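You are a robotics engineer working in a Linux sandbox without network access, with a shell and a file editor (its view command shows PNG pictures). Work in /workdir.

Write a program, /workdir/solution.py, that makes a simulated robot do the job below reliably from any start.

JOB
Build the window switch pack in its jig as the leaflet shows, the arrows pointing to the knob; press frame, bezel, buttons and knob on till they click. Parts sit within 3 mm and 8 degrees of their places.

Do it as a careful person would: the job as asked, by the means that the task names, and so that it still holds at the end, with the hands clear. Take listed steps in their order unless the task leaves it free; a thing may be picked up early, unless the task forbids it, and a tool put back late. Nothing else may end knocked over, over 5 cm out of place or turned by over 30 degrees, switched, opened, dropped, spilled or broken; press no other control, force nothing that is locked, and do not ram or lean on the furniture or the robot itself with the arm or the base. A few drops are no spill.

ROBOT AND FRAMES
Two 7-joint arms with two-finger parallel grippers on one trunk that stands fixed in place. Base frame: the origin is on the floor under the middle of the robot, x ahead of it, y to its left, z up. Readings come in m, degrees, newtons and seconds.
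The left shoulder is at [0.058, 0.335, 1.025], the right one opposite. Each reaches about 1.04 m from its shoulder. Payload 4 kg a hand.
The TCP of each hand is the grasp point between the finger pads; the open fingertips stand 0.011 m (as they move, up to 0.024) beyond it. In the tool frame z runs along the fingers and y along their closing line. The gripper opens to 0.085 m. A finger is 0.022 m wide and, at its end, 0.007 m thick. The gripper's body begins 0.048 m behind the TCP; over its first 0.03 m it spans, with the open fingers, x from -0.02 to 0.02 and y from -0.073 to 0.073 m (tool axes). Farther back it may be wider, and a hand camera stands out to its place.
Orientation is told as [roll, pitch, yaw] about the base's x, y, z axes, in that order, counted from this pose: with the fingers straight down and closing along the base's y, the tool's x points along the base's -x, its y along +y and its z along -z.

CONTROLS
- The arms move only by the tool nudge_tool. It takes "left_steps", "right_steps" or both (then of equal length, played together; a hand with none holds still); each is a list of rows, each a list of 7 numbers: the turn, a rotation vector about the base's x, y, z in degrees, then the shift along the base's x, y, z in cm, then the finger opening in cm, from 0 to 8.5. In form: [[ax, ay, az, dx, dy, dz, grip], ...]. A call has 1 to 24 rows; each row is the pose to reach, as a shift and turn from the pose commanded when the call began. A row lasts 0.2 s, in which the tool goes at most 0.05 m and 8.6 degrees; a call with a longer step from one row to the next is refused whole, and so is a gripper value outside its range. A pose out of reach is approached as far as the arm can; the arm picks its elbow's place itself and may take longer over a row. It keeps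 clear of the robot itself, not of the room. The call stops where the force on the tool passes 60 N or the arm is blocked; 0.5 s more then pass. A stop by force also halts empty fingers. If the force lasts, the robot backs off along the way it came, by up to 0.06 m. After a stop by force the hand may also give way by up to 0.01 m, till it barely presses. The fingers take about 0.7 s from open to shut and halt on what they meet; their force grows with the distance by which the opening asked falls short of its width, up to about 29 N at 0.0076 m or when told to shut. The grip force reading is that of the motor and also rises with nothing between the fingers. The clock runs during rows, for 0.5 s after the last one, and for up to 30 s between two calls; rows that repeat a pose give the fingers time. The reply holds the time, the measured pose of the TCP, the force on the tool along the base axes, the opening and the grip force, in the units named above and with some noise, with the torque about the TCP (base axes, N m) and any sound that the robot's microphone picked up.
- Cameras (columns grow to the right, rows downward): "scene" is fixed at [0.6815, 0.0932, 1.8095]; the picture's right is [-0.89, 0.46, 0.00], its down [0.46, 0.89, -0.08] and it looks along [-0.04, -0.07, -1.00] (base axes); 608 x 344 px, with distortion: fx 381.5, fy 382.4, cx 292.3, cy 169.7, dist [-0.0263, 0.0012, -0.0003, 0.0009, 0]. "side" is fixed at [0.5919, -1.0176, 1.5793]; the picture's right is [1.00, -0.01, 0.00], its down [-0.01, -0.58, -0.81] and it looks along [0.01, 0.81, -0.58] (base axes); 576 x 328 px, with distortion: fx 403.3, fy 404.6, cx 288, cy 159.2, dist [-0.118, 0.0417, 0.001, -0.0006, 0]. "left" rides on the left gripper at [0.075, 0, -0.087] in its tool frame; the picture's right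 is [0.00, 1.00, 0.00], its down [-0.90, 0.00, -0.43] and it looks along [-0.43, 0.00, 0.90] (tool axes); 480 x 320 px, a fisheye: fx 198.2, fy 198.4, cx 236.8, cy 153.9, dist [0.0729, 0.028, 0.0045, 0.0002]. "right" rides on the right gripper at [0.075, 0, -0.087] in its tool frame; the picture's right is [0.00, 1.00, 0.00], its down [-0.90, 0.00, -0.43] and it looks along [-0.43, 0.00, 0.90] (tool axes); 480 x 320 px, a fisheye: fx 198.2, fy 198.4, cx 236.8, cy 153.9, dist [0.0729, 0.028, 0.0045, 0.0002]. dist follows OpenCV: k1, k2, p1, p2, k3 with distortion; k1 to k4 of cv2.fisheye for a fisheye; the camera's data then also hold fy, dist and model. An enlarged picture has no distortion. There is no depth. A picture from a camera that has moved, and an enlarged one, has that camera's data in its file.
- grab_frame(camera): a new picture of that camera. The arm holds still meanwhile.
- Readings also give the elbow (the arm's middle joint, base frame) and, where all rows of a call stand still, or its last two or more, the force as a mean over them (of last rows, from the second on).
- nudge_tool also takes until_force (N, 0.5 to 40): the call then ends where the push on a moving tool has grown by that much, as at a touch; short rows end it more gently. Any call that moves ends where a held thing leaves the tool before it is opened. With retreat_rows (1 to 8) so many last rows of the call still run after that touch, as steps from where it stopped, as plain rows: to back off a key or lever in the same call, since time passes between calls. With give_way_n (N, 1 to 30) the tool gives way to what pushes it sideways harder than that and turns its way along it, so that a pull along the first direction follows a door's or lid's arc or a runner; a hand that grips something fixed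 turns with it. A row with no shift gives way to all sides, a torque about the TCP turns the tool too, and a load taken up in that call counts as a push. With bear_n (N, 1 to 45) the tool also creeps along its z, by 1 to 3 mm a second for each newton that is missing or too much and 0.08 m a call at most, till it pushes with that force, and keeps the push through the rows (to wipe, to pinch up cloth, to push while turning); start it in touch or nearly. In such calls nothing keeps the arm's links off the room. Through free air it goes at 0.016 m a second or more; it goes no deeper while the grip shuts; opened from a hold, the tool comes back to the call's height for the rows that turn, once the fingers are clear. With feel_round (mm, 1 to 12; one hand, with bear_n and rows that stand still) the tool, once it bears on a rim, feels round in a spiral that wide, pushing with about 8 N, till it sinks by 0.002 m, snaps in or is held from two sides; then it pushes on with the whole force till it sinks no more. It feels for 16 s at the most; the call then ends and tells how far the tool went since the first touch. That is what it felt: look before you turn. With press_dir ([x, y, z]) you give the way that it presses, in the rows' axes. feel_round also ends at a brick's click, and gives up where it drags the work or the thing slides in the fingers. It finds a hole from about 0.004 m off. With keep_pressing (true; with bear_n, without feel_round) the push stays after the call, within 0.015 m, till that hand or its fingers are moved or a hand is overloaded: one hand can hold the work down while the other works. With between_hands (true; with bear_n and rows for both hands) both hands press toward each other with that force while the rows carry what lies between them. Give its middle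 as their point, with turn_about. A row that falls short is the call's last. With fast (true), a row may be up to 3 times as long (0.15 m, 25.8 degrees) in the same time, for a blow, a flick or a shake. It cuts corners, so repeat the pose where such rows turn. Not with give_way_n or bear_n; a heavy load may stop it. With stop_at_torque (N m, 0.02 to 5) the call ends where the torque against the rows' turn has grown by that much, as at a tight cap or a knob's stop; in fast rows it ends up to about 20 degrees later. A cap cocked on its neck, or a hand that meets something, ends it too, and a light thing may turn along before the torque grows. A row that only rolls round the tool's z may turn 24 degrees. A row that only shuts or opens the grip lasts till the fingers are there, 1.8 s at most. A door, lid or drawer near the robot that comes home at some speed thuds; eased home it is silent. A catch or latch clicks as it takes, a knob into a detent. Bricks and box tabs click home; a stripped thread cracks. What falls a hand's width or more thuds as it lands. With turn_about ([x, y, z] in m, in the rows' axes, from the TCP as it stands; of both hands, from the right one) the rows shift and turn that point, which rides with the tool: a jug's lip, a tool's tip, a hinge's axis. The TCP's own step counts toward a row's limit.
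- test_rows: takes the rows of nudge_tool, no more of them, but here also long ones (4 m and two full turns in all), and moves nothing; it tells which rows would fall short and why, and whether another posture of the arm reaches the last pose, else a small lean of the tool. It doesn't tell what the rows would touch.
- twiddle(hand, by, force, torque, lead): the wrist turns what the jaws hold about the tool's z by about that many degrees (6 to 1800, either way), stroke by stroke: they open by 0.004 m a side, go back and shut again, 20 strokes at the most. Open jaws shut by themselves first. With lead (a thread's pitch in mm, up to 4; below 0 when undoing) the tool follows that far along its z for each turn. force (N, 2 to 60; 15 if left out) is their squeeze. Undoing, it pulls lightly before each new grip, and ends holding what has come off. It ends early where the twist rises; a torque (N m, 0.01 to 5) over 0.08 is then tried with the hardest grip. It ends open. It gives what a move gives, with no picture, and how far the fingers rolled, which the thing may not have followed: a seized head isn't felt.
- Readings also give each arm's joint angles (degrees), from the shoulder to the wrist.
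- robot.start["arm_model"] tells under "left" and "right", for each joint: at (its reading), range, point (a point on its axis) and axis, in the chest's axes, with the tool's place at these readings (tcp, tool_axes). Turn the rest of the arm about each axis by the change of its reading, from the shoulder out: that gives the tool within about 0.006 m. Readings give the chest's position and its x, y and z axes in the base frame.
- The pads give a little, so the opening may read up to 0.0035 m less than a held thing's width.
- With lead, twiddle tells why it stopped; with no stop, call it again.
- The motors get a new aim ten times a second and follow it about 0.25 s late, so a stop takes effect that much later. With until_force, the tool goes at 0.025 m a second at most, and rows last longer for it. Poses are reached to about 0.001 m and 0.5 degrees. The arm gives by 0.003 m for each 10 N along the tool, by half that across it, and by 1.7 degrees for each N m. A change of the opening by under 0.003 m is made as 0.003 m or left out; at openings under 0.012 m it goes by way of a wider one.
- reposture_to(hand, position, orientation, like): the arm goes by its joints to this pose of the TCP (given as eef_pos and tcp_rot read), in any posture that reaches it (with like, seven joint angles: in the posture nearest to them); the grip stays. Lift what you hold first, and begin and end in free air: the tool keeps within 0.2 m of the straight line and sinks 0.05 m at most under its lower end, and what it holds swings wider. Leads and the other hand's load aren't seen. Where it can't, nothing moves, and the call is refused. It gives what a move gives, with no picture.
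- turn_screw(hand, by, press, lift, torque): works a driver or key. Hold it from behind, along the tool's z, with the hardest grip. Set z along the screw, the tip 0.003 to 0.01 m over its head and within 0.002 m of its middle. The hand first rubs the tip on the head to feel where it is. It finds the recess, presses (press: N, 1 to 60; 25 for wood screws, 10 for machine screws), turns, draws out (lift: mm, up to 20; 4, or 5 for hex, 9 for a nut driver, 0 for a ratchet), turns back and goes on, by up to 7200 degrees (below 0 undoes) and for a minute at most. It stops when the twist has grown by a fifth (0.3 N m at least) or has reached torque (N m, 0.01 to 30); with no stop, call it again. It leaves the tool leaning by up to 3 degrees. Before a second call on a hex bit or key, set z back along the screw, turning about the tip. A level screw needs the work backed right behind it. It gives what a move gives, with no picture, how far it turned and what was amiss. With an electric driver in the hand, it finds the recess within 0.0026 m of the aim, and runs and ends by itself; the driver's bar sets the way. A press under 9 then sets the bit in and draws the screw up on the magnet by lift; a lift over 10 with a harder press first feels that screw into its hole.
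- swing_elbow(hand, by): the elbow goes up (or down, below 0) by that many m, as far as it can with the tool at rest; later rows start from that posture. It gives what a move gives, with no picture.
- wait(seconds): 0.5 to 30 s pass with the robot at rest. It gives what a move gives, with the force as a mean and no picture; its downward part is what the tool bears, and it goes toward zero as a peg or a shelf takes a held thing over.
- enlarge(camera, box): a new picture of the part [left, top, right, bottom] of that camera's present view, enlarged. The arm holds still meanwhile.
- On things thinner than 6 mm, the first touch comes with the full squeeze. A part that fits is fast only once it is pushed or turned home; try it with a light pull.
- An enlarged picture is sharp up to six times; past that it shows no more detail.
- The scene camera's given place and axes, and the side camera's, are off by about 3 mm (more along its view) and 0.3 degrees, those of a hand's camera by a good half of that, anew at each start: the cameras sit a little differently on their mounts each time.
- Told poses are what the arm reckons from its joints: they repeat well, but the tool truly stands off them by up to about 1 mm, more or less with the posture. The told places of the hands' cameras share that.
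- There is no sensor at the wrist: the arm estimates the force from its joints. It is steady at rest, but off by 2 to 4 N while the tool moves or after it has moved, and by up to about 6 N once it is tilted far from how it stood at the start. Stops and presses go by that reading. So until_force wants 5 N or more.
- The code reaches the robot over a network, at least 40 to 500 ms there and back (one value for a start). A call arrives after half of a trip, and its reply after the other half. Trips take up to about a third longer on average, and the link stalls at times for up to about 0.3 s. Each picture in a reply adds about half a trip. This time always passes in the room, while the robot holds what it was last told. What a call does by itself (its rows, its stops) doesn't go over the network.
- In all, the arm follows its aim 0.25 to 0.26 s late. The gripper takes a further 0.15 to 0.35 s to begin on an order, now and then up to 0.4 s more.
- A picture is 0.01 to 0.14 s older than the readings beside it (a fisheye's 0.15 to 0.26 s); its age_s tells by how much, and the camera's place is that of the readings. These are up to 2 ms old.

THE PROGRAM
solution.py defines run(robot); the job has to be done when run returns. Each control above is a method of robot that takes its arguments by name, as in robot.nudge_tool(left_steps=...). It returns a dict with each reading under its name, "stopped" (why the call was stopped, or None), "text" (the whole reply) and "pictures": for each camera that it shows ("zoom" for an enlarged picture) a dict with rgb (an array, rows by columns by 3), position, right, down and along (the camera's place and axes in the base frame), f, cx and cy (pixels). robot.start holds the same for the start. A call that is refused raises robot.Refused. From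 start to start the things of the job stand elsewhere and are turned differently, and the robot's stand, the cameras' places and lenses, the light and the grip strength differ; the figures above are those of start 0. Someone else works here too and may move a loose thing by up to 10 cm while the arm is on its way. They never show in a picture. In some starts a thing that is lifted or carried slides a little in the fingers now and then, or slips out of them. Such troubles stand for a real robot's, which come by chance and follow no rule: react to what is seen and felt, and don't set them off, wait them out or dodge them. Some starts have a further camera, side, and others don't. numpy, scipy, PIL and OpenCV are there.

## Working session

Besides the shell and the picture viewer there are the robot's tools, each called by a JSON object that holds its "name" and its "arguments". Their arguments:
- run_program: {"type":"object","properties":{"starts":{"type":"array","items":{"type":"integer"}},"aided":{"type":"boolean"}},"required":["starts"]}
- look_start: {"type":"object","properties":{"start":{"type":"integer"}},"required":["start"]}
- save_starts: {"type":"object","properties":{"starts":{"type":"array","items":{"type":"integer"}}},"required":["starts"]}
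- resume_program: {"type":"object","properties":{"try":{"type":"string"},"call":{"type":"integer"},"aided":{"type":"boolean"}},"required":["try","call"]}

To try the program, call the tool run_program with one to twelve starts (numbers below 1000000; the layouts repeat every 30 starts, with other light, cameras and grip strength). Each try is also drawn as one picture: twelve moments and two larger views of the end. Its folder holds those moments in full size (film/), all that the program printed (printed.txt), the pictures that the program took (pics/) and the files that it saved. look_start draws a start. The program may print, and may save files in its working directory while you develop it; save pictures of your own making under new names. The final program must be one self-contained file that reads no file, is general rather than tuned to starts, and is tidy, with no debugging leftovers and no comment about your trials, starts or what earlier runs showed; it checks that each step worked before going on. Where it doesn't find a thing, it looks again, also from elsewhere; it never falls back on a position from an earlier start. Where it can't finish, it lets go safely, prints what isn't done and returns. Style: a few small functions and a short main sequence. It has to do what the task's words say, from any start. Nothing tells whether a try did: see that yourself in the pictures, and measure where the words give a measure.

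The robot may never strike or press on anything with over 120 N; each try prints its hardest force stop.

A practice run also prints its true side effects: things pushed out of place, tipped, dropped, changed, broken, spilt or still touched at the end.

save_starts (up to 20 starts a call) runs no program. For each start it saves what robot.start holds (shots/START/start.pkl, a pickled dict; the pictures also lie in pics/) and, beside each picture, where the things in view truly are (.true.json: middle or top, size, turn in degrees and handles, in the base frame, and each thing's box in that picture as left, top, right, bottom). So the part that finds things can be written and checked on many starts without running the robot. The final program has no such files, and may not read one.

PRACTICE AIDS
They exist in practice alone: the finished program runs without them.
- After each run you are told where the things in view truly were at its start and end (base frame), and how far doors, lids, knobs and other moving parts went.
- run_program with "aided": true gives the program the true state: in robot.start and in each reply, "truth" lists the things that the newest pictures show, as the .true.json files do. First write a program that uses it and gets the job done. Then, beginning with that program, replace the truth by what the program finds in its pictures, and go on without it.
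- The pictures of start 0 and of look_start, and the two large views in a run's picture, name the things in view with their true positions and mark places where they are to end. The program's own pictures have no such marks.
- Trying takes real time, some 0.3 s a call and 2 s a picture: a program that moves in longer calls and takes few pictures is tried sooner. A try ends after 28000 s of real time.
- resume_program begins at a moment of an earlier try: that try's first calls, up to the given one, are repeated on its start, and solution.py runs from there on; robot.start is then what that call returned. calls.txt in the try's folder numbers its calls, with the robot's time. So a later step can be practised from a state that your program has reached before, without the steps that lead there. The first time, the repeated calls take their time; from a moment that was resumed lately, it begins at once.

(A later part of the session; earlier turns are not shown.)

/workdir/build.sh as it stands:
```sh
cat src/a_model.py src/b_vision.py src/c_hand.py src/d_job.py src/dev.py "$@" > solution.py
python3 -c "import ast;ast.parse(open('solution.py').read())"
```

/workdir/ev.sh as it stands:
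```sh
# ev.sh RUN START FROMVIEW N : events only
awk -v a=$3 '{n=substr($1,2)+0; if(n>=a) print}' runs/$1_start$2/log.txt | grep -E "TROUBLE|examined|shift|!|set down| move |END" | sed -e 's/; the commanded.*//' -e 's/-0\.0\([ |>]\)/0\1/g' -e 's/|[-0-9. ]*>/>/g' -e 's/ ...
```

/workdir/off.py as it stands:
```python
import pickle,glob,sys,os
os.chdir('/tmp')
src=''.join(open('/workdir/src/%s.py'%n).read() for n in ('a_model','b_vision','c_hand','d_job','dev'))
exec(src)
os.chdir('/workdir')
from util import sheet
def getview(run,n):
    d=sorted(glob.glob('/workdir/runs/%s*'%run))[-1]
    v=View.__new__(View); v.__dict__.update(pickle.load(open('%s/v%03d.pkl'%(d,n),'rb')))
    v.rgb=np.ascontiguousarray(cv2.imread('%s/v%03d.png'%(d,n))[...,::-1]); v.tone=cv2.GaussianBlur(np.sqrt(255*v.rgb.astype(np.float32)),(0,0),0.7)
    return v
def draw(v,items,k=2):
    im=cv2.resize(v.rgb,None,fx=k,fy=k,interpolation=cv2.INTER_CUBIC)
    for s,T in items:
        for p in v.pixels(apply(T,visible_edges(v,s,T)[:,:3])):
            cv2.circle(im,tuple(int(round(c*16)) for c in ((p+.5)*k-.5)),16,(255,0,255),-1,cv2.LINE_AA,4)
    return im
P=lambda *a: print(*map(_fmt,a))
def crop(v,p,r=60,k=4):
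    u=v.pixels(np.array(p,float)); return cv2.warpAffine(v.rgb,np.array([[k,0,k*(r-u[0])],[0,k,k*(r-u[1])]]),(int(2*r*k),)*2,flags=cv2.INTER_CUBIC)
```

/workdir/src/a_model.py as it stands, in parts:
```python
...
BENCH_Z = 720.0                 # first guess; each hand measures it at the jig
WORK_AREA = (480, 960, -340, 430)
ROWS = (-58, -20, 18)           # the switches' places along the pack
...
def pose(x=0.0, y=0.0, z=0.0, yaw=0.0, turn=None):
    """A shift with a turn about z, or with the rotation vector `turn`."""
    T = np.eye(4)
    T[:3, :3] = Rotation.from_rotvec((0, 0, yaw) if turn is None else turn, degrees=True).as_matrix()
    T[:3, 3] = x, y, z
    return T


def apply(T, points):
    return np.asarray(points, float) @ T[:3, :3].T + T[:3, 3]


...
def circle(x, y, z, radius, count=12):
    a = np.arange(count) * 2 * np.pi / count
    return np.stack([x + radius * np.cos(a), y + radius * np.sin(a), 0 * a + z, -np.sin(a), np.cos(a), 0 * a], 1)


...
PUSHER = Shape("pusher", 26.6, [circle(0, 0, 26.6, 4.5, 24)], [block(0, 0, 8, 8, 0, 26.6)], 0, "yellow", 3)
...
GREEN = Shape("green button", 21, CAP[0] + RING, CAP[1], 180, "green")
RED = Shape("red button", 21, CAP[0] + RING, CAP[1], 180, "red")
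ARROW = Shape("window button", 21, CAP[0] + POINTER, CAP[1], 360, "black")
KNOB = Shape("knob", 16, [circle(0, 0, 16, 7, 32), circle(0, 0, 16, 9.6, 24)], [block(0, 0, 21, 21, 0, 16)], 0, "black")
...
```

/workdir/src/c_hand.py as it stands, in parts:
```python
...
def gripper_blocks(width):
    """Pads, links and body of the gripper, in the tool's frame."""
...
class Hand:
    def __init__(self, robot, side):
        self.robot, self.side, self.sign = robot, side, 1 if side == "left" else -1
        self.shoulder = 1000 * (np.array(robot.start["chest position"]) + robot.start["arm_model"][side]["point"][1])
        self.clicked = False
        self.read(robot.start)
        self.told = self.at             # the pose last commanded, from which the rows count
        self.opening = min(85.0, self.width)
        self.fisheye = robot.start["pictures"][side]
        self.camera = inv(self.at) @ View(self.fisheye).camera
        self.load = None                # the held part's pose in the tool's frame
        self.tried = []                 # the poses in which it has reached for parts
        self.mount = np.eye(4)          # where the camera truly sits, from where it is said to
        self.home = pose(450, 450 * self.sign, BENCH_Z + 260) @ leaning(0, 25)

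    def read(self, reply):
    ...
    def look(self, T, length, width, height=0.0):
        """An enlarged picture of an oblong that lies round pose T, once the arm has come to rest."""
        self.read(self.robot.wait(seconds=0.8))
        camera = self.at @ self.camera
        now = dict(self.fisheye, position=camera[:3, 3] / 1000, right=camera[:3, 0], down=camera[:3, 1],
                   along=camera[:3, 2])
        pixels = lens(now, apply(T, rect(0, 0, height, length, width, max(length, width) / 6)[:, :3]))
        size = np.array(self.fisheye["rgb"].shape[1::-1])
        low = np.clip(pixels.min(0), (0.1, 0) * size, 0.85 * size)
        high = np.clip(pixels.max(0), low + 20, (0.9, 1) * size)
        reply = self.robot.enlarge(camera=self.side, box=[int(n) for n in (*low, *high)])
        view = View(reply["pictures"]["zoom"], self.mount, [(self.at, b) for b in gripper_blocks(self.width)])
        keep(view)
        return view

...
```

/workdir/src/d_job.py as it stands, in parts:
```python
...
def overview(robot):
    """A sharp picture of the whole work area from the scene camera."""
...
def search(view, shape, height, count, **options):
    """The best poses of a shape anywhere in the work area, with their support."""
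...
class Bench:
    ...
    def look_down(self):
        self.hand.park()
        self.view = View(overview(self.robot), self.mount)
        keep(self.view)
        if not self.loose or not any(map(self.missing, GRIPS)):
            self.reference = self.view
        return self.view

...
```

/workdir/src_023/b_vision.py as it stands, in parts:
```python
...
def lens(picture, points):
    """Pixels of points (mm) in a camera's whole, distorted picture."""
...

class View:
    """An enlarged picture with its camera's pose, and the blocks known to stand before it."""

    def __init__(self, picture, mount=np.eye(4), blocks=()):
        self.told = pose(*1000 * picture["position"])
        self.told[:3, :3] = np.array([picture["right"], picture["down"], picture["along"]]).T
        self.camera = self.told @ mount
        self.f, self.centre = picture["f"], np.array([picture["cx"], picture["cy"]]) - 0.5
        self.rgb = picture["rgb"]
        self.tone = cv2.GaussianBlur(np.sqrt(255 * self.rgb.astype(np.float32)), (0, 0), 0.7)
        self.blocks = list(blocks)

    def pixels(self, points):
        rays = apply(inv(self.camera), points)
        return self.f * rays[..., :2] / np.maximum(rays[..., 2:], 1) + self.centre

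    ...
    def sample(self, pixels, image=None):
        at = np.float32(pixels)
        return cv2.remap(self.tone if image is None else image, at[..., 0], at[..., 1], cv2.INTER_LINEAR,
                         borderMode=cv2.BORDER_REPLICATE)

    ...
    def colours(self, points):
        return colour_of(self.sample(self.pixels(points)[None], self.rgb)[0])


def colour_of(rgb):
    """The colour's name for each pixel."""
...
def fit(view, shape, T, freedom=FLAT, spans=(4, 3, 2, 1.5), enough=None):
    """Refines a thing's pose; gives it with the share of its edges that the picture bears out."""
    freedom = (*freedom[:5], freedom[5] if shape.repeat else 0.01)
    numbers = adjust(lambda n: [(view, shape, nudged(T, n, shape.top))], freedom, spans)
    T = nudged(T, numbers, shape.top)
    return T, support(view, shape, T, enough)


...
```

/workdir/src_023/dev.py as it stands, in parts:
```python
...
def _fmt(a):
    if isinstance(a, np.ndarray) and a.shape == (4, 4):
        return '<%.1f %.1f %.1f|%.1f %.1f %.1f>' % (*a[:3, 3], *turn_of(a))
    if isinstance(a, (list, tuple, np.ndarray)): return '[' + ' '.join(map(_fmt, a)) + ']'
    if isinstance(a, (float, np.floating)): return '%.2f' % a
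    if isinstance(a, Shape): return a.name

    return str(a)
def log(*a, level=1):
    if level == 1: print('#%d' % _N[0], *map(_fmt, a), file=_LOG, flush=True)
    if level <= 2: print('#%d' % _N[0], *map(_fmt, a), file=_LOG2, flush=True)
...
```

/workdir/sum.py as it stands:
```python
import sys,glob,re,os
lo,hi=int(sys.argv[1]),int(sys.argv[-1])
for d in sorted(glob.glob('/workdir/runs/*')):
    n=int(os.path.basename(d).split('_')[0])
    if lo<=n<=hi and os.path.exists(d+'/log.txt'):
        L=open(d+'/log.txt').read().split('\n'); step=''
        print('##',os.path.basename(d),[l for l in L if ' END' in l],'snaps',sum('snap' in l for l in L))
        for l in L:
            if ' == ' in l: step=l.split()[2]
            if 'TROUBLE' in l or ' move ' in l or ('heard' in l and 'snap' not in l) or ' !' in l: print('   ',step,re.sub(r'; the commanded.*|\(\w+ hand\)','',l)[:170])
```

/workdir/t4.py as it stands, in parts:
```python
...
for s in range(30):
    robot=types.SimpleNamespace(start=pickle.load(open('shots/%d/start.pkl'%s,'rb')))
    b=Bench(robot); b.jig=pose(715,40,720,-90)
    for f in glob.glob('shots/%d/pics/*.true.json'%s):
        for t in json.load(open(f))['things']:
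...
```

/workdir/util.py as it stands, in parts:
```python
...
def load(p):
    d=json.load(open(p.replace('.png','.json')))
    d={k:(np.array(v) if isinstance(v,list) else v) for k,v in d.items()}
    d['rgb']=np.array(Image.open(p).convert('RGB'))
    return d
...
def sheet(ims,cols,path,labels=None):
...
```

{"name": "run_program", "arguments": {"starts": [22,26]}}

```text
start 22: the program ran to its end; ended at 1050 s after 700 calls; force stops 0; side effects: none; picture: runs/026_start22/film.png
truly, at the start (base frame, m): black base shell middle [0.832, 0.204, 0.734], turned -81.0 degrees; green circuit board middle [0.741, 0.269, 0.74], turned -85.0 degrees; grey keypad middle [0.661, 0.263, 0.737], turned -85.0 degrees; yellow pusher middle [0.552, 0.305, 0.736], turned -81.0 degrees; yellow pusher middle [0.557, 0.275, 0.736], turned -81.0 degrees; yellow pusher middle [0.562, 0.245, 0.736], turned -81.0 degrees; yellow pusher middle [0.566, 0.216, 0.736], turned -81.0 degrees; yellow pusher middle [0.571, 0.186, 0.736], turned -81.0 degrees; yellow pusher middle [0.575, 0.156, 0.736], turned -81.0 degrees; white guide frame middle [0.688, -0.182, 0.741], turned -107.0 degrees; silver bezel middle [0.829, -0.139, 0.726], turned -78.0 degrees; red lock button middle [0.545, -0.122, 0.73], turned -72.0 degrees; green unlock button middle [0.592, -0.197, 0.73], turned -108.0 degrees; black window button middle [0.619, 0.094, 0.73], turned -56.0 degrees; black window button middle [0.568, 0.052, 0.73], turned -117.0 degrees; black window button middle [0.605, -0.041, 0.73], turned -104.0 degrees
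truly, at the end (base frame, m): black base shell middle [0.715, 0.038, 0.744], turned -90.0 degrees; green circuit board middle [0.714, 0.044, 0.752], turned -90.0 degrees; grey keypad middle [0.714, 0.065, 0.751], turned -90.0 degrees; yellow pusher middle [0.726, 0.103, 0.767], turned -75.0 degrees; yellow pusher middle [0.704, 0.103, 0.767], turned -75.0 degrees; yellow pusher middle [0.727, 0.065, 0.767], turned -75.0 degrees; yellow pusher middle [0.703, 0.065, 0.767], turned -76.0 degrees; yellow pusher middle [0.726, 0.027, 0.767], turned -76.0 degrees; yellow pusher middle [0.704, 0.027, 0.767], turned -76.0 degrees; white guide frame middle [0.715, 0.045, 0.761], turned -90.0 degrees; silver bezel middle [0.715, 0.045, 0.766], turned -90.0 degrees; red lock button middle [0.703, 0.103, 0.774], turned -90.0 degrees; green unlock button middle [0.726, 0.103, 0.774], turned -90.0 degrees; black window button middle [0.703, 0.065, 0.774], turned -90.0 degrees; black window button middle [0.726, 0.027, 0.774], turned -90.0 degrees; black window button middle [0.726, 0.065, 0.774], turned -89.0 degrees

start 26: the program ran to its end; ended at 2996 s after 1600 calls; force stops 0; side effects: none; picture: runs/026_start26/film.png
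truly, at the start (base frame, m): black base shell middle [0.833, 0.168, 0.734], turned -90.0 degrees; green circuit board middle [0.745, 0.234, 0.74], turned -105.0 degrees; grey keypad middle [0.668, 0.256, 0.737], turned -105.0 degrees; yellow pusher middle [0.589, 0.318, 0.736], turned -100.0 degrees; yellow pusher middle [0.584, 0.288, 0.736], turned -100.0 degrees; yellow pusher middle [0.568, 0.2, 0.736], turned -100.0 degrees; yellow pusher middle [0.562, 0.17, 0.736], turned -100.0 degrees; white guide frame middle [0.698, -0.214, 0.741], turned -95.0 degrees; silver bezel middle [0.83, -0.144, 0.726], turned -85.0 degrees; red lock button middle [0.549, -0.058, 0.73], turned -87.0 degrees; green unlock button middle [0.559, -0.12, 0.73], turned -69.0 degrees; black window button middle [0.631, 0.1, 0.73], turned -124.0 degrees; black window button middle [0.572, 0.026, 0.73], turned -53.0 degrees; black window button middle [0.589, -0.017, 0.73], turned -118.0 degrees; black window button middle [0.642, 0.014, 0.73], turned -85.0 degrees; round mirror knob middle [0.593, -0.26, 0.728], turned -110.0 degrees
truly, at the end (base frame, m): black base shell middle [0.715, 0.038, 0.744], turned -90.0 degrees; green circuit board middle [0.715, 0.044, 0.752], turned -90.0 degrees; grey keypad middle [0.715, 0.065, 0.751], turned -90.0 degrees; yellow pusher middle [0.727, 0.027, 0.767], turned -103.0 degrees; yellow pusher middle [0.704, 0.027, 0.767], turned -104.0 degrees; white guide frame middle [0.715, 0.045, 0.761], turned -90.0 degrees; silver bezel middle [0.715, 0.045, 0.766], turned -90.0 degrees; red lock button middle [0.704, 0.103, 0.774], turned -90.0 degrees; green unlock button middle [0.727, 0.103, 0.774], turned -90.0 degrees; black window button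 middle [0.727, 0.027, 0.774], turned -90.0 degrees; black window button middle [0.704, 0.027, 0.774], turned -90.0 degrees; black window button middle [0.727, 0.065, 0.774], turned -90.0 degrees; black window button middle [0.704, 0.065, 0.774], turned -90.0 degrees; round mirror knob middle [0.715, -0.011, 0.78], turned -97.0 degrees; red plug middle [0.555, -0.372, 0.726], turned 0.0 degrees; red test lead middle [0.578, -0.489, 0.722]
```

```bash
cd /workdir && python3 sum.py 26 | cut -c1-140 | head -40; for d in runs/02[36]_*; do awk -v d=$d '/ == /{s=$4" "$5; n=0} / put /{n++; if(n==2) print substr(d,6), s, p, "|", $0; p=$0}' $d/log.txt; done | sed -e 's/|[-0-9. ]*>/>/g' -e 's/#[0-9]* put//g' | cut -c1-150
```

```text
## 026_start22 ['#113 END 18'] snaps 9
    10 #65 TROUBLE the fingers don't get down beside the bezel
## 026_start26 ['#300 END 18'] snaps 9
    10 #66 TROUBLE the bezel is no longer where it was
    15 #165 TROUBLE the jaws don't hold the window button
    16 #216 TROUBLE there is no way to get at the window button
    16 #223 TROUBLE there is no way to get at the window button
023_start13 shell   <-0.0 0.2 5.4> [0.60 1.30 -0.60] True |  <0.3 0.7 0.8> [0.90 -0.30 1.50] True
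023_start13 pusher   <0.3 0.4 16.3> [-0.50 -1.00 -1.20] True |  <-0.1 0.6 15.3> [-0.50 0.20 -1.30] True
023_start13 green button  <-0.3 0.4 5.4> [-1.40 -1.80 1.80] True |  <-0.4 0.5 5.4> [-1.20 0.30 1.60] True
023_start15 window button  <-0.2 0.4 7.4> [-1.10 -1.00 0.10] True |  <-0.5 0.4 0.4> [-1.70 -1.70 -0.20] True
023_start16 bezel   <-0.2 0.4 4.8> [0.30 -0.10 0.50] True |  <0.1 0.4 2.9> [-1.70 -1.30 1.10] True
023_start18 pusher   <-0.9 1.0 15.2> [-1.60 1.00 2.10] True |  <-0.7 0.1 0.3> [-1.70 0.10 3.50] True
023_start18 window button  <0.2 -0.2 6.8> [-2.10 2.50 2.00] True |  <-0.2 0.4 0.2> [-1.30 0.50 0.80] True
023_start19 pusher   <0.4 0.3 16.3> [-2.50 0.10 0.40] True |  <0.4 -0.3 16.0> [-2.80 1.60 2.10] True
023_start19 pusher   <0.0 -0.1 16.4> [-1.70 0.40 -0.10] True |  <0.3 0.4 16.9> [-1.50 -0.20 1.00] True
023_start19 window button  <0.2 -0.0 6.6> [-0.30 1.40 -0.10] True |  <0.4 -0.0 0.5> [-0.50 -0.90 2.00] True
023_start19 window button  <-0.0 0.3 7.2> [-2.10 1.10 0.30] True |  <-0.2 -0.0 0.1> [-1.10 1.50 1.20] True
023_start20 shell   <0.1 0.2 3.7> [-1.60 1.10 -1.40] True |  <0.5 0.3 0.1> [0.70 3.00 1.10] True
023_start20 keypad   <0.3 0.1 7.8> [-2.70 0.10 -0.40] True |  <-0.0 0.4 3.6> [-1.30 0.40 1.60] True
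023_start20 window button  <0.4 0.1 6.8> [-2.10 1.30 -0.40] True |  <-0.0 -0.1 -0.5> [0.50 3.40 2.20] True
023_start21 window button  <0.2 -0.4 6.8> [-2.70 -1.30 0.50] True |  <0.3 -0.2 0.4> [-2.10 -1.40 -0.30] True
026_start22 shell   <0.0 1.2 5.9> [1.10 -0.10 1.50] True |  <0.4 0.7 -0.7> [-0.60 -0.20 1.70] True
026_start26 green button  <-0.5 0.6 7.2> [0.40 -0.30 1.40] True |  <-0.5 -0.5 -2.2> [0.60 -0.30 0.70] True
026_start26 window button  <-0.6 0.1 8.3> [-1.50 1.10 0.20] True |  <-0.5 -0.0 -0.3> [0.30 -1.80 2.20] True
```

```bash
cd /workdir && grep -E "==|TROUBLE|examined|shift|survey|suspects" runs/026_start26/log.txt | awk '{n=substr($1,2)+0; if(n>=95 || $2=="survey") print}' | sed -e 's/-0\.0\([ |>]\)/0\1/g' -e 's/|[-0-9. ]*>/>/g' -e 's/\([0-9][0-9]\)\.[0-9]*/\1/g' | grep -v 'suspects \[\]' | cut -c1-125 | head -70
```

```text
#12 survey [[knob 1] [window button 4]]
#95 examined window button 3 <565 175 720> <554 177 736> [0.02 0.99 0.13] 0.54
#98 examined window button 3 <591 332 720> <586 309 736> [0.29 0.95 0.06] 0.49
#101 examined window button 3 <886 -434 720> <899 -443 786> [0.00 0.00 1.00] 0.01
#104 examined window button 3 <570 205 720> <573 194 763> [-0.42 0.88 -0.20] 0.64
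#107 examined window button 3 <741 -423 720> <719 -422 789> [-1.00 0.00 0.00] 0.61
#110 examined window button 3 <576 233 720> <560 242 766> [0.11 0.98 0.19] 0.67
#111 suspects [[[592 -14] 3.35] [[591 -15] 3.35] [[642 7.00] 3.23] [[594 -255] 2.91] [[688 11] 2.58]]
#114 examined window button 3 <592 -14 720> <590 -17 717> [-0.00 0.00 1.00] 1.00
#120 == 14 window button
#121 suspects [[[711 -35] 3.12] [[735 76] 2.24] [[886 -434] 1.61] [[561 175] 1.60] [[591 332] 1.54]]
#124 examined window button 3 <711 -35 720> <714 -50 753> [0.01 -0.99 0.13] 0.67
#127 examined window button 3 <735 76 720> <734 66 785> [-0.96 -0.05 -0.28] 0.54
#130 examined window button 3 <886 -434 720> <903 -434 810> [0.24 -0.30 -0.92] 0.07
#133 examined window button 3 <561 175 720> <550 202 772> [0.15 -0.97 0.18] 0.67
#136 examined window button 3 <591 332 720> <593 310 750> [-0.46 0.88 -0.05] 0.51
#139 examined window button 3 <573 205 720> <553 204 766> [0.12 0.98 0.18] 0.67
#142 examined window button 3 <744 -423 720> <749 -411 795> [0.17 0.98 0.00] 0.58
#143 suspects [[[645 16] 3.30] [[646 16] 3.30] [[594 -257] 3.12] [[576 13] 2.96] [[690 17] 2.63]]
#146 examined window button 3 <646 16 720> <642 14 719> [-0.02 -0.01 1.00] 0.95
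#151 == 15 window button
#152 suspects [[[711 -35] 3.19] [[732 71] 2.49] [[562 175] 1.65] [[571 205] 1.61] [[886 -434] 1.61]]
#155 examined window button 3 <711 -35 720> <712 -23 745> [-0.99 -0.04 -0.13] 0.68
#158 examined window button 3 <732 71 720> <722 78 783> [-0.05 -1.00 -0.04] 0.57
#161 examined window button 3 <562 175 720> <550 212 787> [0.12 0.99 0.05] 0.61
#164 examined window button 3 <571 205 720> <554 211 765> [0.16 -0.97 0.18] 0.70
#165 shift window button left <554 211 765> [0.16 -0.97 0.18] <620 160 720> [0.00 0.00 1.00]
#165 TROUBLE the jaws don't hold the window button
#165 == 15 window button
#168 suspects [[[711 -35] 2.68] [[733 76] 2.19] [[591 332] 2.09] [[567 205] 1.89] [[565 173] 1.85]]
#171 examined window button 3 <711 -35 720> <719 -27 748> [0.99 -0.06 -0.13] 0.62
#174 examined window button 3 <733 76 720> <712 68 783> [-0.06 1.00 -0.01] 0.56
#177 examined window button 3 <591 332 720> <585 307 739> [0.92 -0.38 -0.00] 0.50
#180 examined window button 3 <567 205 720> <572 194 763> [-0.16 0.96 -0.22] 0.66
#183 examined window button 3 <565 173 720> <559 157 733> [-0.85 0.52 -0.08] 0.48
#186 examined window button 3 <580 265 720> <562 274 782> [0.97 0.20 0.16] 0.65
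#189 examined window button 3 <576 233 720> <560 245 770> [0.58 -0.80 0.17] 0.67
#190 suspects [[[594 -257] 2.71] [[688 14] 2.24] [[714 -30] 2.07] [[712 -32] 2.07] [[715 -30] 2.07]]
#193 examined window button 3 <594 -257 720> <581 -259 723> [1.00 -0.04 0.03] 0.55
#194 suspects [[[699 -36] 2.11] [[733 -33] 2.08]]
#197 examined window button 3 <733 -33 720> <718 -28 750> [-0.29 0.87 -0.41] 0.68
#198 suspects [[[595 -261] 2.77]]
#199 suspects [[[702 -440] 1.83] [[702 -438] 1.83] [[702 -437] 1.83] [[702 -435] 1.83] [[702 -434] 1.83]]
#202 examined window button 3 <702 -440 720> <721 -421 793> [-0.01 0.07 -1.00] 0.44
#203 suspects [[[633 103] 3.26] [[571 28] 3.17] [[498 145] 2.41] [[498 146] 2.41] [[687 67] 2.38]]
#206 examined window button 3 <633 103 720> <632 99 719> [0.00 0.01 1.00] 0.93
#211 == 16 window button
#212 suspects [[[711 -35] 3.05] [[732 71] 2.49] [[562 175] 1.86] [[570 205] 1.82] [[591 332] 1.82]]
#215 examined window button 3 <711 -35 720> <707 -46 743> [0.03 -0.99 0.13] 0.72
#216 TROUBLE there is no way to get at the window button
#216 == 16 window button
#219 suspects [[[711 -35] 3.18] [[733 76] 2.44] [[886 -434] 1.61] [[741 -423] 1.59] [[562 175] 1.44]]
#222 examined window button 3 <711 -35 720> <707 -46 744> [0.03 -0.99 0.13] 0.74
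#223 TROUBLE there is no way to get at the window button
#223 == 16 window button
#226 suspects [[[711 -35] 3.17] [[732 76] 2.44] [[886 -434] 1.61] [[742 -423] 1.57] [[562 175] 1.46]]
#229 examined window button 3 <711 -35 720> <696 -34 747> [0.06 -1.00 -0.07] 0.64
#232 examined window button 3 <732 76 720> <734 69 784> [0.98 0.07 -0.18] 0.60
#235 examined window button 3 <886 -434 720> <942 -441 735> [-0.80 0.21 0.57] 0.46
#238 examined window button 3 <742 -423 720> <751 -433 791> [0.02 0.99 -0.16] 0.62
#241 examined window button 3 <562 175 720> <571 208 788> [-0.03 1.00 -0.04] 0.60
#244 examined window button 3 <591 332 720> <585 307 739> [0.90 -0.44 -0.00] 0.51
#247 examined window button 3 <568 205 720> <572 205 775> [0.96 -0.23 -0.17] 0.61
#248 suspects [[[594 -255] 3.11] [[690 11] 2.66] [[690 13] 2.66] [[690 14] 2.66] [[738 -33] 2.55]]
#251 examined window button 3 <594 -255 720> <587 -269 720> [1.00 0.03 -0.01] 0.58
#252 suspects [[[733 -33] 2.61] [[699 -36] 2.58]]
#255 examined window button 3 <733 -33 720> <715 -48 745> [-0.27 -0.95 0.14] 0.64
#256 suspects [[[595 -261] 3.16]]
#257 suspects [[[702 -429] 1.87] [[702 -431] 1.87] [[718 -437] 1.82] [[720 -437] 1.82] [[721 -437] 1.82]]
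#260 examined window button 3 <702 -429 720> <723 -412 793> [-0.99 0.10 -0.06] 0.58
```

```bash
cd /workdir && cat > t10.py <<'E'
exec(open('/workdir/off.py').read())
v=getview('026_start26',12)
pts=[(631,100,741),(572,26,741),(589,-17,741),(642,14,741),(593,-260,736),(549,-58,741)]
ims=[crop(v,p,30,5) for p in pts]
for p in pts:
    px=v.sample(v.pixels(apply(pose(*p),circle(0,0,0,7.2,24)[:,:3]))[None],v.rgb)[0]
    P(np.median(px,0),cv2.cvtColor(np.uint8(np.median(px,0))[None,None],cv2.COLOR_RGB2HSV)[0,0],dict(zip(*np.unique(colour_of(px),return_counts=True))))
ims=[cv2.resize(v.rgb,None,fx=.45,fy=.45,interpolation=cv2.INTER_AREA)]+[np.vstack(ims[:2]),np.vstack(ims[3:5])]
sheet(ims,3,'my/d.png')
E
python3 t10.py | sed 's/np\.[a-z_0-9]*//g'
```

```text
[58.00 78.50 90.50] [101 91 90] {('blue'): (24)}
[64.00 87.00 99.50] [100 90 99] {('blue'): (24)}
[71.00 94.50 109.00] [102 89 109] {('blue'): (23), ('pale'): (1)}
[68.00 92.00 106.00] [101 91 106] {('blue'): (23), ('pale'): (1)}
[125.50 158.00 170.50] [98 68 170] {('blue'): (19), ('pale'): (5)}
[178.00 103.50 114.00] [176 107 178] {('pale'): (1), ('red'): (23)}
```

View /workdir/my/d.png

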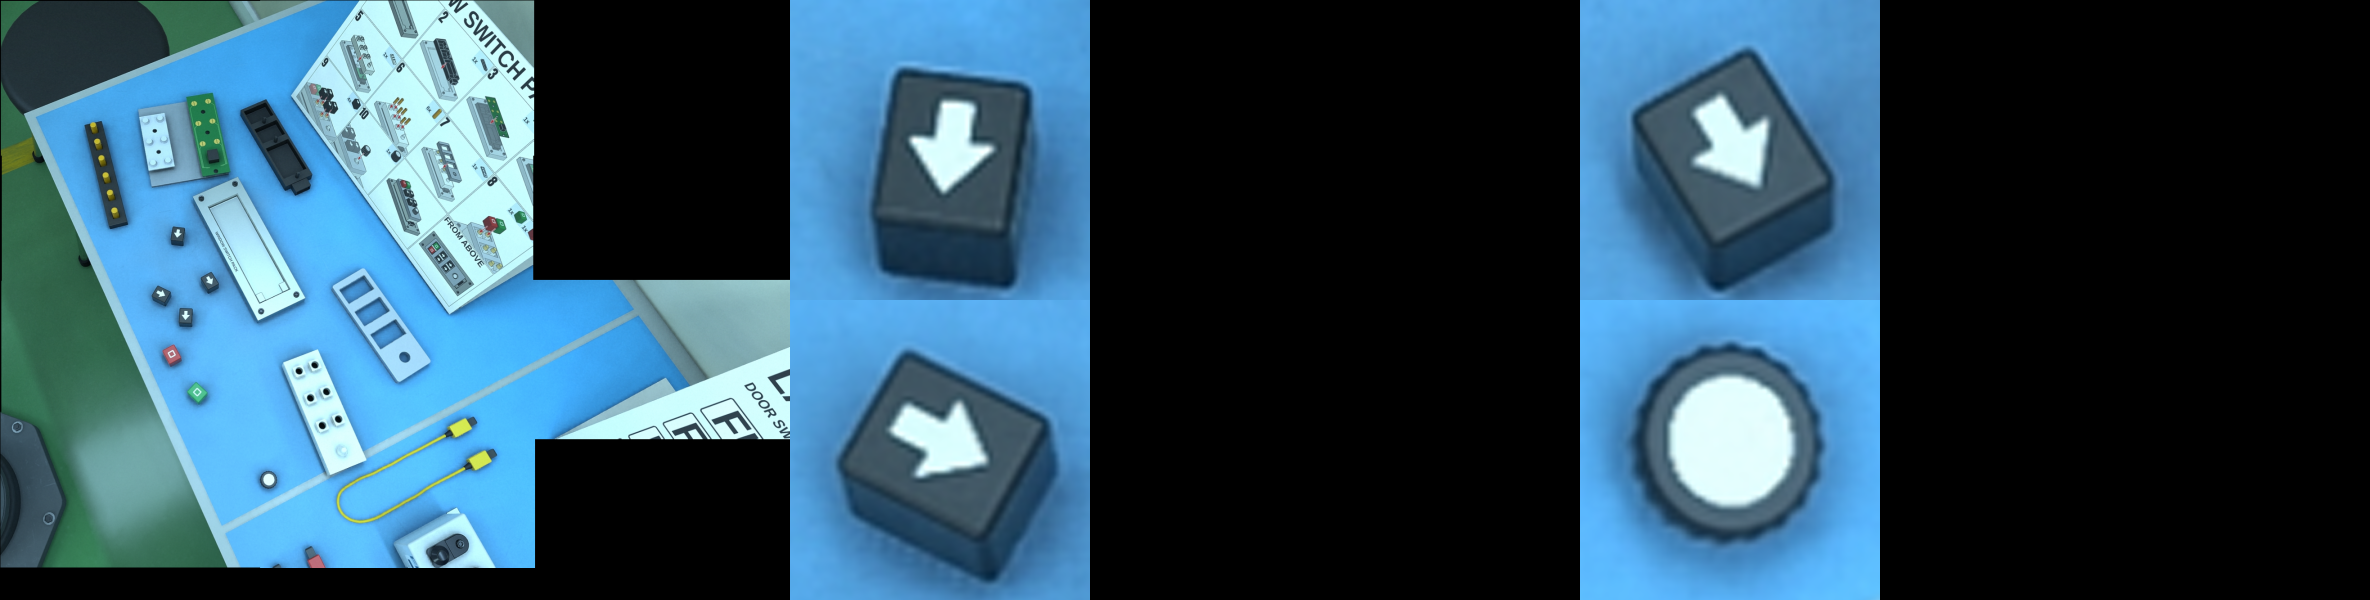

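{"name": "save_starts", "arguments": {"starts": [300,301,302,303,304,305,306,307,308,309,310,311,312,313,314,315,316,317,318,319]}}

```text
shots/300: start.pkl, pics/000_scene.true.json, pics/000_right.true.json, pics/000_left.true.json, pics/000_side.true.json
shots/301: start.pkl, pics/000_scene.true.json, pics/000_right.true.json, pics/000_left.true.json, pics/000_side.true.json
shots/302: start.pkl, pics/000_scene.true.json, pics/000_right.true.json, pics/000_left.true.json, pics/000_side.true.json
shots/303: start.pkl, pics/000_scene.true.json, pics/000_right.true.json, pics/000_left.true.json, pics/000_side.true.json
shots/304: start.pkl, pics/000_scene.true.json, pics/000_right.true.json, pics/000_left.true.json, pics/000_side.true.json
shots/305: start.pkl, pics/000_scene.true.json, pics/000_right.true.json, pics/000_left.true.json, pics/000_side.true.json
shots/306: start.pkl, pics/000_scene.true.json, pics/000_right.true.json, pics/000_left.true.json, pics/000_side.true.json
shots/307: start.pkl, pics/000_scene.true.json, pics/000_right.true.json, pics/000_left.true.json, pics/000_side.true.json
shots/308: start.pkl, pics/000_scene.true.json, pics/000_right.true.json, pics/000_left.true.json, pics/000_side.true.json
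shots/309: start.pkl, pics/000_scene.true.json, pics/000_right.true.json, pics/000_left.true.json, pics/000_side.true.json
shots/310: start.pkl, pics/000_scene.true.json, pics/000_right.true.json, pics/000_left.true.json, pics/000_side.true.json
shots/311: start.pkl, pics/000_scene.true.json, pics/000_right.true.json, pics/000_left.true.json, pics/000_side.true.json
shots/312: start.pkl, pics/000_scene.true.json, pics/000_right.true.json, pics/000_left.true.json, pics/000_side.true.json
shots/313: start.pkl, pics/000_scene.true.json, pics/000_right.true.json, pics/000_left.true.json, pics/000_side.true.json
shots/314: start.pkl, pics/000_scene.true.json, pics/000_right.true.json, pics/000_left.true.json, pics/000_side.true.json
shots/315: start.pkl, pics/000_scene.true.json, pics/000_right.true.json, pics/000_left.true.json, pics/000_side.true.json
shots/316: start.pkl, pics/000_scene.true.json, pics/000_right.true.json, pics/000_left.true.json, pics/000_side.true.json
shots/317: start.pkl, pics/000_scene.true.json, pics/000_right.true.json, pics/000_left.true.json, pics/000_side.true.json
shots/318: start.pkl, pics/000_scene.true.json, pics/000_right.true.json, pics/000_left.true.json, pics/000_side.true.json
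shots/319: start.pkl, pics/000_scene.true.json, pics/000_right.true.json, pics/000_left.true.json, pics/000_side.true.json
```

```bash
cd /workdir; cat > t11.py <<'E'
exec(open('/workdir/off.py').read())
S=sorted(int(os.path.basename(d)) for d in glob.glob('shots/*'))
rows=[];ims=[]
for s in S:
    st=pickle.load(open('shots/%d/start.pkl'%s,'rb')); r=[]
    for c in ('scene','left','right'):
        p=st['pictures'][c]; g=np.stack(np.meshgrid(range(540,860,8),range(-300,340,8),[720]),-1).reshape(-1,3)
        u=lens(p,g).round().astype(int); h,w=p['rgb'].shape[:2]; u=u[(u[:,0]>=0)&(u[:,0]<w)&(u[:,1]>=0)&(u[:,1]<h)]
        px=p['rgb'][u[:,1],u[:,0]].astype(float); m=px[(px[:,2]>1.25*px[:,0])&(px[:,2]>80)]
        r.append(np.median(m,0))
    rows.append(r); ims.append(cv2.resize(st['pictures']['scene']['rgb'],(190,108),interpolation=cv2.INTER_AREA))
R=np.array(rows)
for k,c in enumerate(('scene','left','right')):
    P(c,'G',np.percentile(R[:,k,1],[0,10,50,90,100]),'R/G',np.percentile(R[:,k,0]/R[:,k,1],[0,10,50,90,100]),'B/G',np.percentile(R[:,k,2]/R[:,k,1],[0,10,50,90,100]))
P(R[S.index(26)])
sheet(ims,10,'my/d.png',S)
E
python3 t11.py
```

```text
scene G [131.00 142.00 152.50 167.10 194.00] R/G [0.49 0.63 0.66 0.68 0.70] B/G [1.10 1.14 1.17 1.21 1.35]
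left G [139.00 170.00 193.50 222.00 234.00] R/G [0.60 0.64 0.66 0.68 0.70] B/G [1.09 1.12 1.15 1.20 1.29]
right G [154.00 174.60 190.00 210.50 232.00] R/G [0.58 0.61 0.63 0.66 0.71] B/G [1.10 1.14 1.17 1.21 1.24]
[[88.00 179.00 242.00] [110.00 177.00 214.00] [121.00 195.00 237.00]]
```

View /workdir/my/d.png

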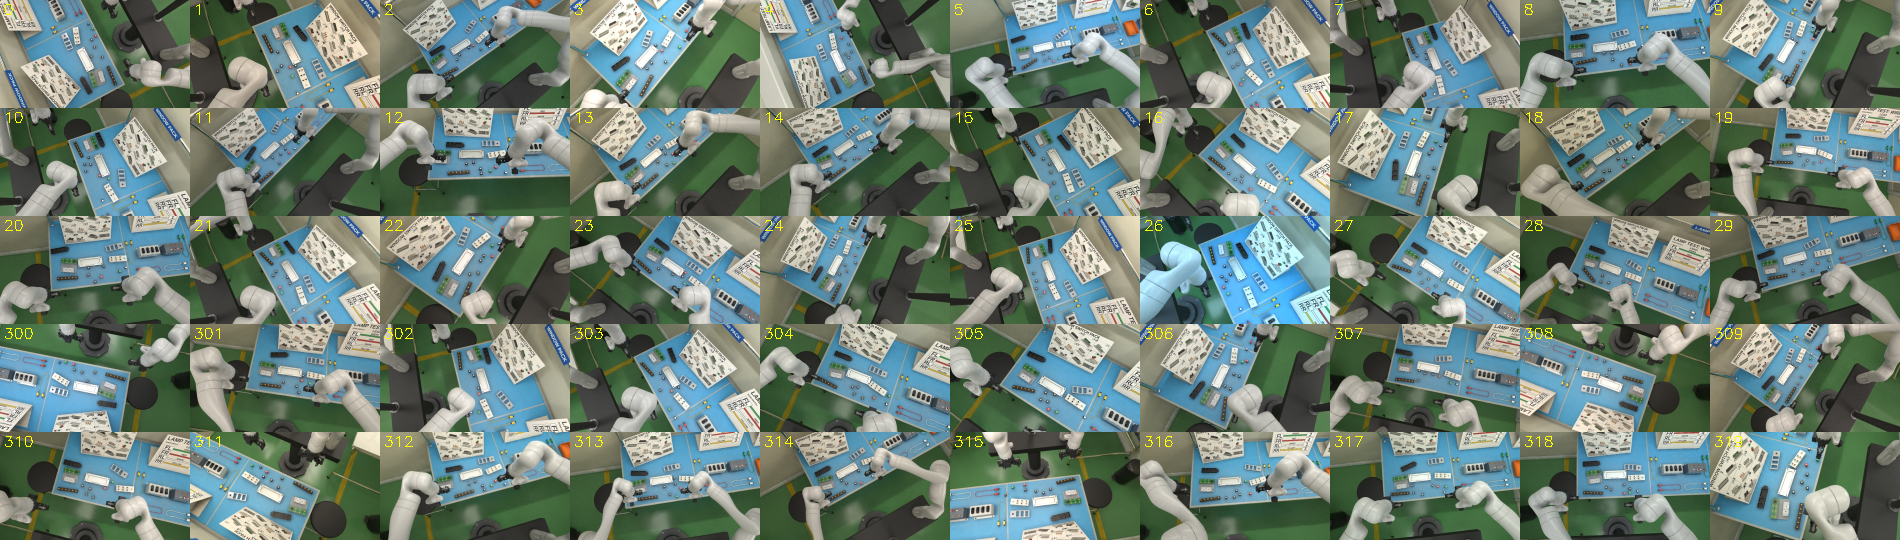

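```bash
cd /workdir && cat > t12.py <<'E'
exec(open('/workdir/off.py').read())
def mat(rgb):
    px=rgb.reshape(-1,3).astype(float); t=px[:,2]-px[:,0]
    m=t>0.75*np.percentile(t,97)
    return np.median(px[m],0), m.mean()
for run,s in (('026_start22',22),('026_start26',26),('023_start18',18)):
    st=pickle.load(open('shots/%d/start.pkl'%s,'rb'))
    P(run,[(c,mat(st['pictures'][c]['rgb'])[0].astype(int)) for c in ('scene','left','right')])
    P([(n,mat(getview(run,n).rgb)[0].astype(int)) for n in (1,2,3,4,7,8,9,12,14,17,19,36,40,60,80,90)])
E
python3 t12.py
```

```text
026_start22 [[scene [92 151 176]] [left [126 194 227]] [right [123 198 238]]]
[[1 [83 134 157]] [2 [85 147 181]] [3 [80 141 175]] [4 [74 134 168]] [7 [73 120 143]] [8 [82 134 158]] [9 [74 125 150]] [12 [84 135 158]] [14 [74 132 159]] [17 [83 135 161]] [19 [82 131 154]] [36 [56 74 76]] [40 [84 125 145]] [60 [78 113 130]] [80 [84 136 166]] [90 [79 122 149]]]
026_start26 [[scene [79 178 249]] [left [108 176 215]] [right [124 200 242]]]
[[1 [84 186 253]] [2 [80 138 173]] [3 [78 133 165]] [4 [76 139 176]] [7 [100 171 214]] [8 [96 163 202]] [9 [88 157 197]] [12 [80 180 252]] [14 [79 149 190]] [17 [94 161 201]] [19 [79 149 188]] [36 [86 145 181]] [40 [61 91 111]] [60 [66 94 114]] [80 [73 108 133]] [90 [85 133 164]]]
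023_start18 [[scene [76 136 154]] [left [123 193 224]] [right [97 164 196]]]
[[1 [77 138 158]] [2 [80 139 170]] [3 [83 144 176]] [4 [73 132 163]] [7 [94 156 185]] [8 [87 147 174]] [9 [86 148 176]] [12 [78 139 159]] [14 [78 143 173]] [17 [102 166 196]] [19 [87 146 173]] [36 [78 131 160]] [40 [82 139 169]] [60 [99 162 192]] [80 [85 142 171]] [90 [76 129 157]]]
```

```bash
cd /workdir && python3 - <<'E'
def sub(f,a,b):
    s=open(f).read(); assert s.count(a)==1,(f,a,s.count(a)); open(f,'w').write(s.replace(a,b))
V='src/b_vision.py'; H='src/c_hand.py'; J='src/d_job.py'
sub(V,"""class View:
""","""def balance(rgb):
    \"\"\"The gains that take out a camera's colour cast, from a picture that shows much of the bench's blue mat.\"\"\"
    tint = rgb[..., 2].astype(int) - rgb[..., 0]
    return MAT / np.median(rgb[tint >= 0.7 * np.percentile(tint, 92)], axis=0).clip(20)


class View:
""")
sub(V,"mount=np.eye(4), blocks=()):","mount=np.eye(4), gains=1.0, blocks=()):")
sub(V,"""        self.rgb = picture["rgb"]
        self.tone = cv2.GaussianBlur(np.sqrt(255 * self.rgb.astype(np.float32)), (0, 0), 0.7)
""","""        rgb = picture["rgb"]
        self.rgb = np.where(rgb.min(2, keepdims=True) > 200, rgb, np.uint8(np.minimum(rgb * gains, 255)))
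        self.tone = cv2.GaussianBlur(np.sqrt(255 * rgb.astype(np.float32)), (0, 0), 0.7)
""")
sub('src/a_model.py',"WORK_AREA =","MAT = np.array([82, 138, 165])   # the colour of the bench's mat\nWORK_AREA =")
sub(H,"""        reply = self.robot.enlarge(camera=self.side, box=[int(n) for n in (*low, *high)])
        view = View(reply["pictures"]["zoom"], self.mount, [(self.at, b) for b in gripper_blocks(self.width)])
""","""        picture = self.robot.enlarge(camera=self.side, box=[int(n) for n in (*low, *high)])["pictures"]["zoom"]
        if self.gains is None:
            self.gains = balance(picture["rgb"])
        view = View(picture, self.mount, self.gains, [(self.at, b) for b in gripper_blocks(self.width)])
""")
sub(H,"""        self.home =""","""        self.gains = None               # the camera's colour balance
        self.home =""")
sub(J,"""        self.view = View(overview(self.robot), self.mount)
""","""        picture = overview(self.robot)
        self.view = View(picture, self.mount, balance(picture["rgb"]))
""")
E
cat > t13.py <<'E'
exec(open('/workdir/off.py').read())
import json,re
NAMES={'window button':ARROW,'knob':KNOB,'red lock':RED,'green unlock':GREEN,'pusher':PUSHER}
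def truth(s):
    out={}
    for f in glob.glob('shots/%d/pics/*.true.json'%(s%30)):
        J=json.load(open(f)); J=J if isinstance(J,list) else J.get('things',J)
        for t in J:
            for k,sh in NAMES.items():
                if k in t['name']: out[tuple(np.round(t['middle'],3))]=sh
    return out
seen=set(); rows=[]
for d in sorted(glob.glob('runs/02[1-9]*')):
    s=int(d.split('start')[1]); run=os.path.basename(d)
    if s in seen: continue
    seen.add(s)
    n=int(re.search(r'#(\d+) survey',open(d+'/log.txt').read())[1])
    v=getview(run,n); raw=v.rgb; g=balance(raw); bal=np.where(raw.min(2,keepdims=True)>200,raw,np.uint8(np.minimum(raw*g,255)))
    worst={}
    for p,sh in truth(s).items():
        T=pose(p[0]*1000,p[1]*1000,720+sh.rest); T=fit(v,replace(sh,colour=None),T,spans=(6,4,2))[0] if not sh.repeat else T
        for k,im in enumerate((raw,bal)):
            v.rgb=im; r={PUSHER:2.5,KNOB:9.2}.get(sh,7.2)
            worst.setdefault((sh.name[:3],k),[]).append(np.mean(v.colours(apply(T,circle(0,0,sh.top,r,24)[:,:3]))==sh.colour))
    gh=[balance(getview(run,k).rgb) for k in (2,7)]
    print(s,_fmt(g),_fmt(gh),' '.join('%s %.1f/%.1f'%(a,min(worst[a,0]),min(worst[a,1])) for a in ('win','kno','red','gre','pus') if (a,0) in worst))
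E
python3 t13.py
```

```text
Traceback (most recent call last):
  File "/workdir/t13.py", line 20, in <module>
    for p,sh in truth(s).items():
                ~~~~~^^^
  File "/workdir/t13.py", line 10, in truth
    if k in t['name']: out[tuple(np.round(t['middle'],3))]=sh
                                          ~^^^^^^^^^^
KeyError: 'middle'
```

```bash
cd /workdir && python3 -c "
import json;J=json.load(open('shots/1/pics/000_scene.true.json'));print(type(J),str(J)[:500])"
```

```text
<class 'dict'> {'time_s': 0.0, 'things': [{'name': 'black base shell', 'centre': [0.86, 0.155, 0.734], 'size': [0.164, 0.046, 0.028], 'yaw': -81.0, 'tilt': 0, 'foot_top_z': [0.72, 0.748], 'box': [329, 79, 376, 133]}, {'name': 'green circuit board', 'centre': [0.747, 0.243, 0.74], 'size': [0.144, 0.043, 0.013], 'yaw': -93.0, 'tilt': 0, 'foot_top_z': [0.734, 0.747], 'box': [286, 71, 320, 120]}, {'name': 'grey keypad', 'centre': [0.668, 0.248, 0.737], 'size': [0.096, 0.04, 0.006], 'yaw': -93.0, 'tilt': 0, 'foot_t
```

```bash
cd /workdir && sed -i "s/t\['middle'\]/t['centre']/" t13.py && python3 t13.py
```

```text
102 [0.83 0.85 0.86] [[0.75 0.77 0.75] [0.75 0.82 0.87]] win 0.9/0.9 red 1.0/1.0 gre 1.0/1.0 pus 1.0/1.0
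103 [1.00 0.94 0.89] [[0.81 0.86 0.87] [1.02 1.05 1.05]] win 1.0/1.0 red 1.0/1.0 gre 1.0/1.0 pus 1.0/1.0
104 [0.87 0.88 0.89] [[0.84 0.86 0.90] [0.89 0.90 0.88]] win 0.9/0.9 red 1.0/1.0 gre 0.7/0.7 pus 1.0/1.0
116 [0.85 0.93 0.94] [[0.96 1.07 1.11] [0.93 0.97 0.99]] win 0.9/0.9 kno 1.0/1.0 red 1.0/1.0 gre 1.0/1.0 pus 1.0/1.0
120 [0.88 0.88 0.85] [[0.85 0.88 0.90] [0.82 0.87 0.91]] win 0.8/0.9 red 0.8/0.8 gre 0.9/0.9 pus 1.0/1.0
121 [0.94 0.95 0.92] [[0.99 1.00 0.99] [0.83 0.84 0.82]] win 1.0/1.0 red 1.0/1.0 gre 1.0/1.0 pus 1.0/1.0
123 [0.84 0.87 0.89] [[0.95 0.99 0.97] [0.91 0.95 0.95]] win 1.0/1.0 red 1.0/1.0 gre 1.0/1.0 pus 1.0/1.0
127 [0.77 0.80 0.81] [[0.96 0.98 0.98] [0.87 0.90 0.89]] win 1.0/1.0 red 1.0/1.0 gre 1.0/1.0 pus 1.0/1.0
13 [0.86 0.87 0.90] [[0.94 1.00 1.03] [0.90 0.96 0.99]] win 0.9/0.9 red 1.0/1.0 gre 1.0/1.0 pus 1.0/1.0
14 [0.95 0.94 0.94] [[0.90 0.89 0.90] [1.09 1.07 0.96]] win 0.9/0.9 red 0.8/0.9 gre 1.0/1.0 pus 1.0/1.0
15 [0.93 0.93 0.95] [[0.91 0.96 0.96] [1.08 1.10 1.10]] win 0.9/0.9 red 1.0/1.0 gre 1.0/1.0 pus 1.0/1.0
16 [0.88 0.87 0.87] [[0.86 0.87 0.88] [0.85 0.89 0.91]] win 0.9/0.9 red 1.0/1.0 gre 1.0/1.0 pus 1.0/1.0
18 [1.01 1.01 1.09] [[1.02 1.00 0.98] [0.87 0.89 0.90]] win 0.9/0.9 red 1.0/1.0 gre 1.0/1.0 pus 1.0/1.0
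19 [0.84 0.87 0.89] [[0.80 0.85 0.86] [0.81 0.85 0.85]] win 0.9/1.0 red 1.0/1.0 gre 1.0/1.0 pus 1.0/1.0
20 [0.94 0.95 0.95] [[0.93 0.96 0.95] [0.92 0.99 1.02]] win 0.9/0.9 red 1.0/1.0 gre 1.0/1.0 pus 1.0/1.0
21 [0.83 0.85 0.85] [[0.94 0.93 0.89] [1.04 0.99 0.95]] win 1.0/1.0 red 1.0/1.0 gre 1.0/1.0 pus 1.0/1.0
142 [0.96 1.00 1.04] [[1.06 1.10 1.09] [1.02 1.07 1.09]] win 1.0/1.0 red 1.0/1.0 gre 1.0/1.0 pus 1.0/1.0
143 [0.90 0.86 0.85] [[1.00 0.91 0.85] [0.85 0.85 0.84]] win 0.9/0.9 red 1.0/1.0 gre 1.0/1.0 pus 1.0/1.0
144 [0.87 0.88 0.86] [[0.92 0.99 1.02] [0.85 0.85 0.83]] win 0.9/0.9 red 1.0/1.0 gre 1.0/1.0 pus 1.0/1.0
145 [0.95 0.93 0.93] [[0.99 1.00 0.99] [0.88 0.91 0.90]] win 0.9/1.0 red 0.9/1.0 gre 1.0/1.0 pus 1.0/1.0
201 [0.83 0.83 0.82] [[0.95 0.95 0.91] [0.98 0.99 0.97]] win 1.0/1.0 red 1.0/1.0 gre 1.0/1.0 pus 1.0/1.0
202 [0.92 0.91 0.90] [[0.80 0.88 0.90] [0.94 0.99 1.00]] win 0.8/0.8 red 1.0/1.0 gre 1.0/1.0 pus 1.0/1.0
203 [0.77 0.82 0.81] [[0.98 1.09 1.14] [1.04 1.09 1.09]] win 1.0/1.0 red 1.0/1.0 gre 1.0/1.0 pus 1.0/1.0
204 [0.92 0.94 0.91] [[1.02 1.02 1.00] [1.01 1.05 1.04]] win 0.9/0.9 red 0.8/0.8 gre 0.8/0.8 pus 0.0/0.0
205 [1.09 1.10 1.09] [[0.96 0.95 0.94] [1.09 1.07 1.07]] win 1.0/1.0 red 1.0/1.0 gre 1.0/1.0 pus 1.0/1.0
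22 [0.96 1.04 1.06] [[0.96 0.96 0.93] [1.12 1.18 1.18]] win 0.9/0.9 red 1.0/1.0 gre 1.0/1.0 pus 1.0/1.0
23 [0.90 0.90 0.89] [[0.98 0.99 0.97] [0.85 0.89 0.90]] win 1.0/1.0 red 1.0/1.0 gre 1.0/1.0 pus 1.0/1.0
24 [0.94 0.97 0.98] [[0.98 0.98 0.98] [0.90 0.93 0.93]] win 0.9/0.9 red 1.0/1.0 gre 0.9/0.9 pus 1.0/1.0
25 [0.81 0.83 0.84] [[0.89 0.87 0.87] [0.87 0.90 0.91]] win 0.9/0.9 red 1.0/1.0 gre 1.0/1.0 pus 1.0/1.0
26 [1.02 0.77 0.65] [[1.02 1.01 0.98] [0.83 0.82 0.79]] win 0.0/0.9 kno 0.0/1.0 red 0.9/1.0 gre 1.0/1.0 pus 1.0/1.0
27 [0.87 0.86 0.85] [[0.96 0.94 0.91] [0.89 0.83 0.79]] win 1.0/1.0 red 1.0/1.0 gre 1.0/1.0 pus 1.0/1.0
29 [0.95 1.01 1.02] [[0.84 0.84 0.83] [0.86 0.88 0.88]] win 1.0/1.0 red 1.0/1.0 gre 1.0/1.0 pus 1.0/1.0
```

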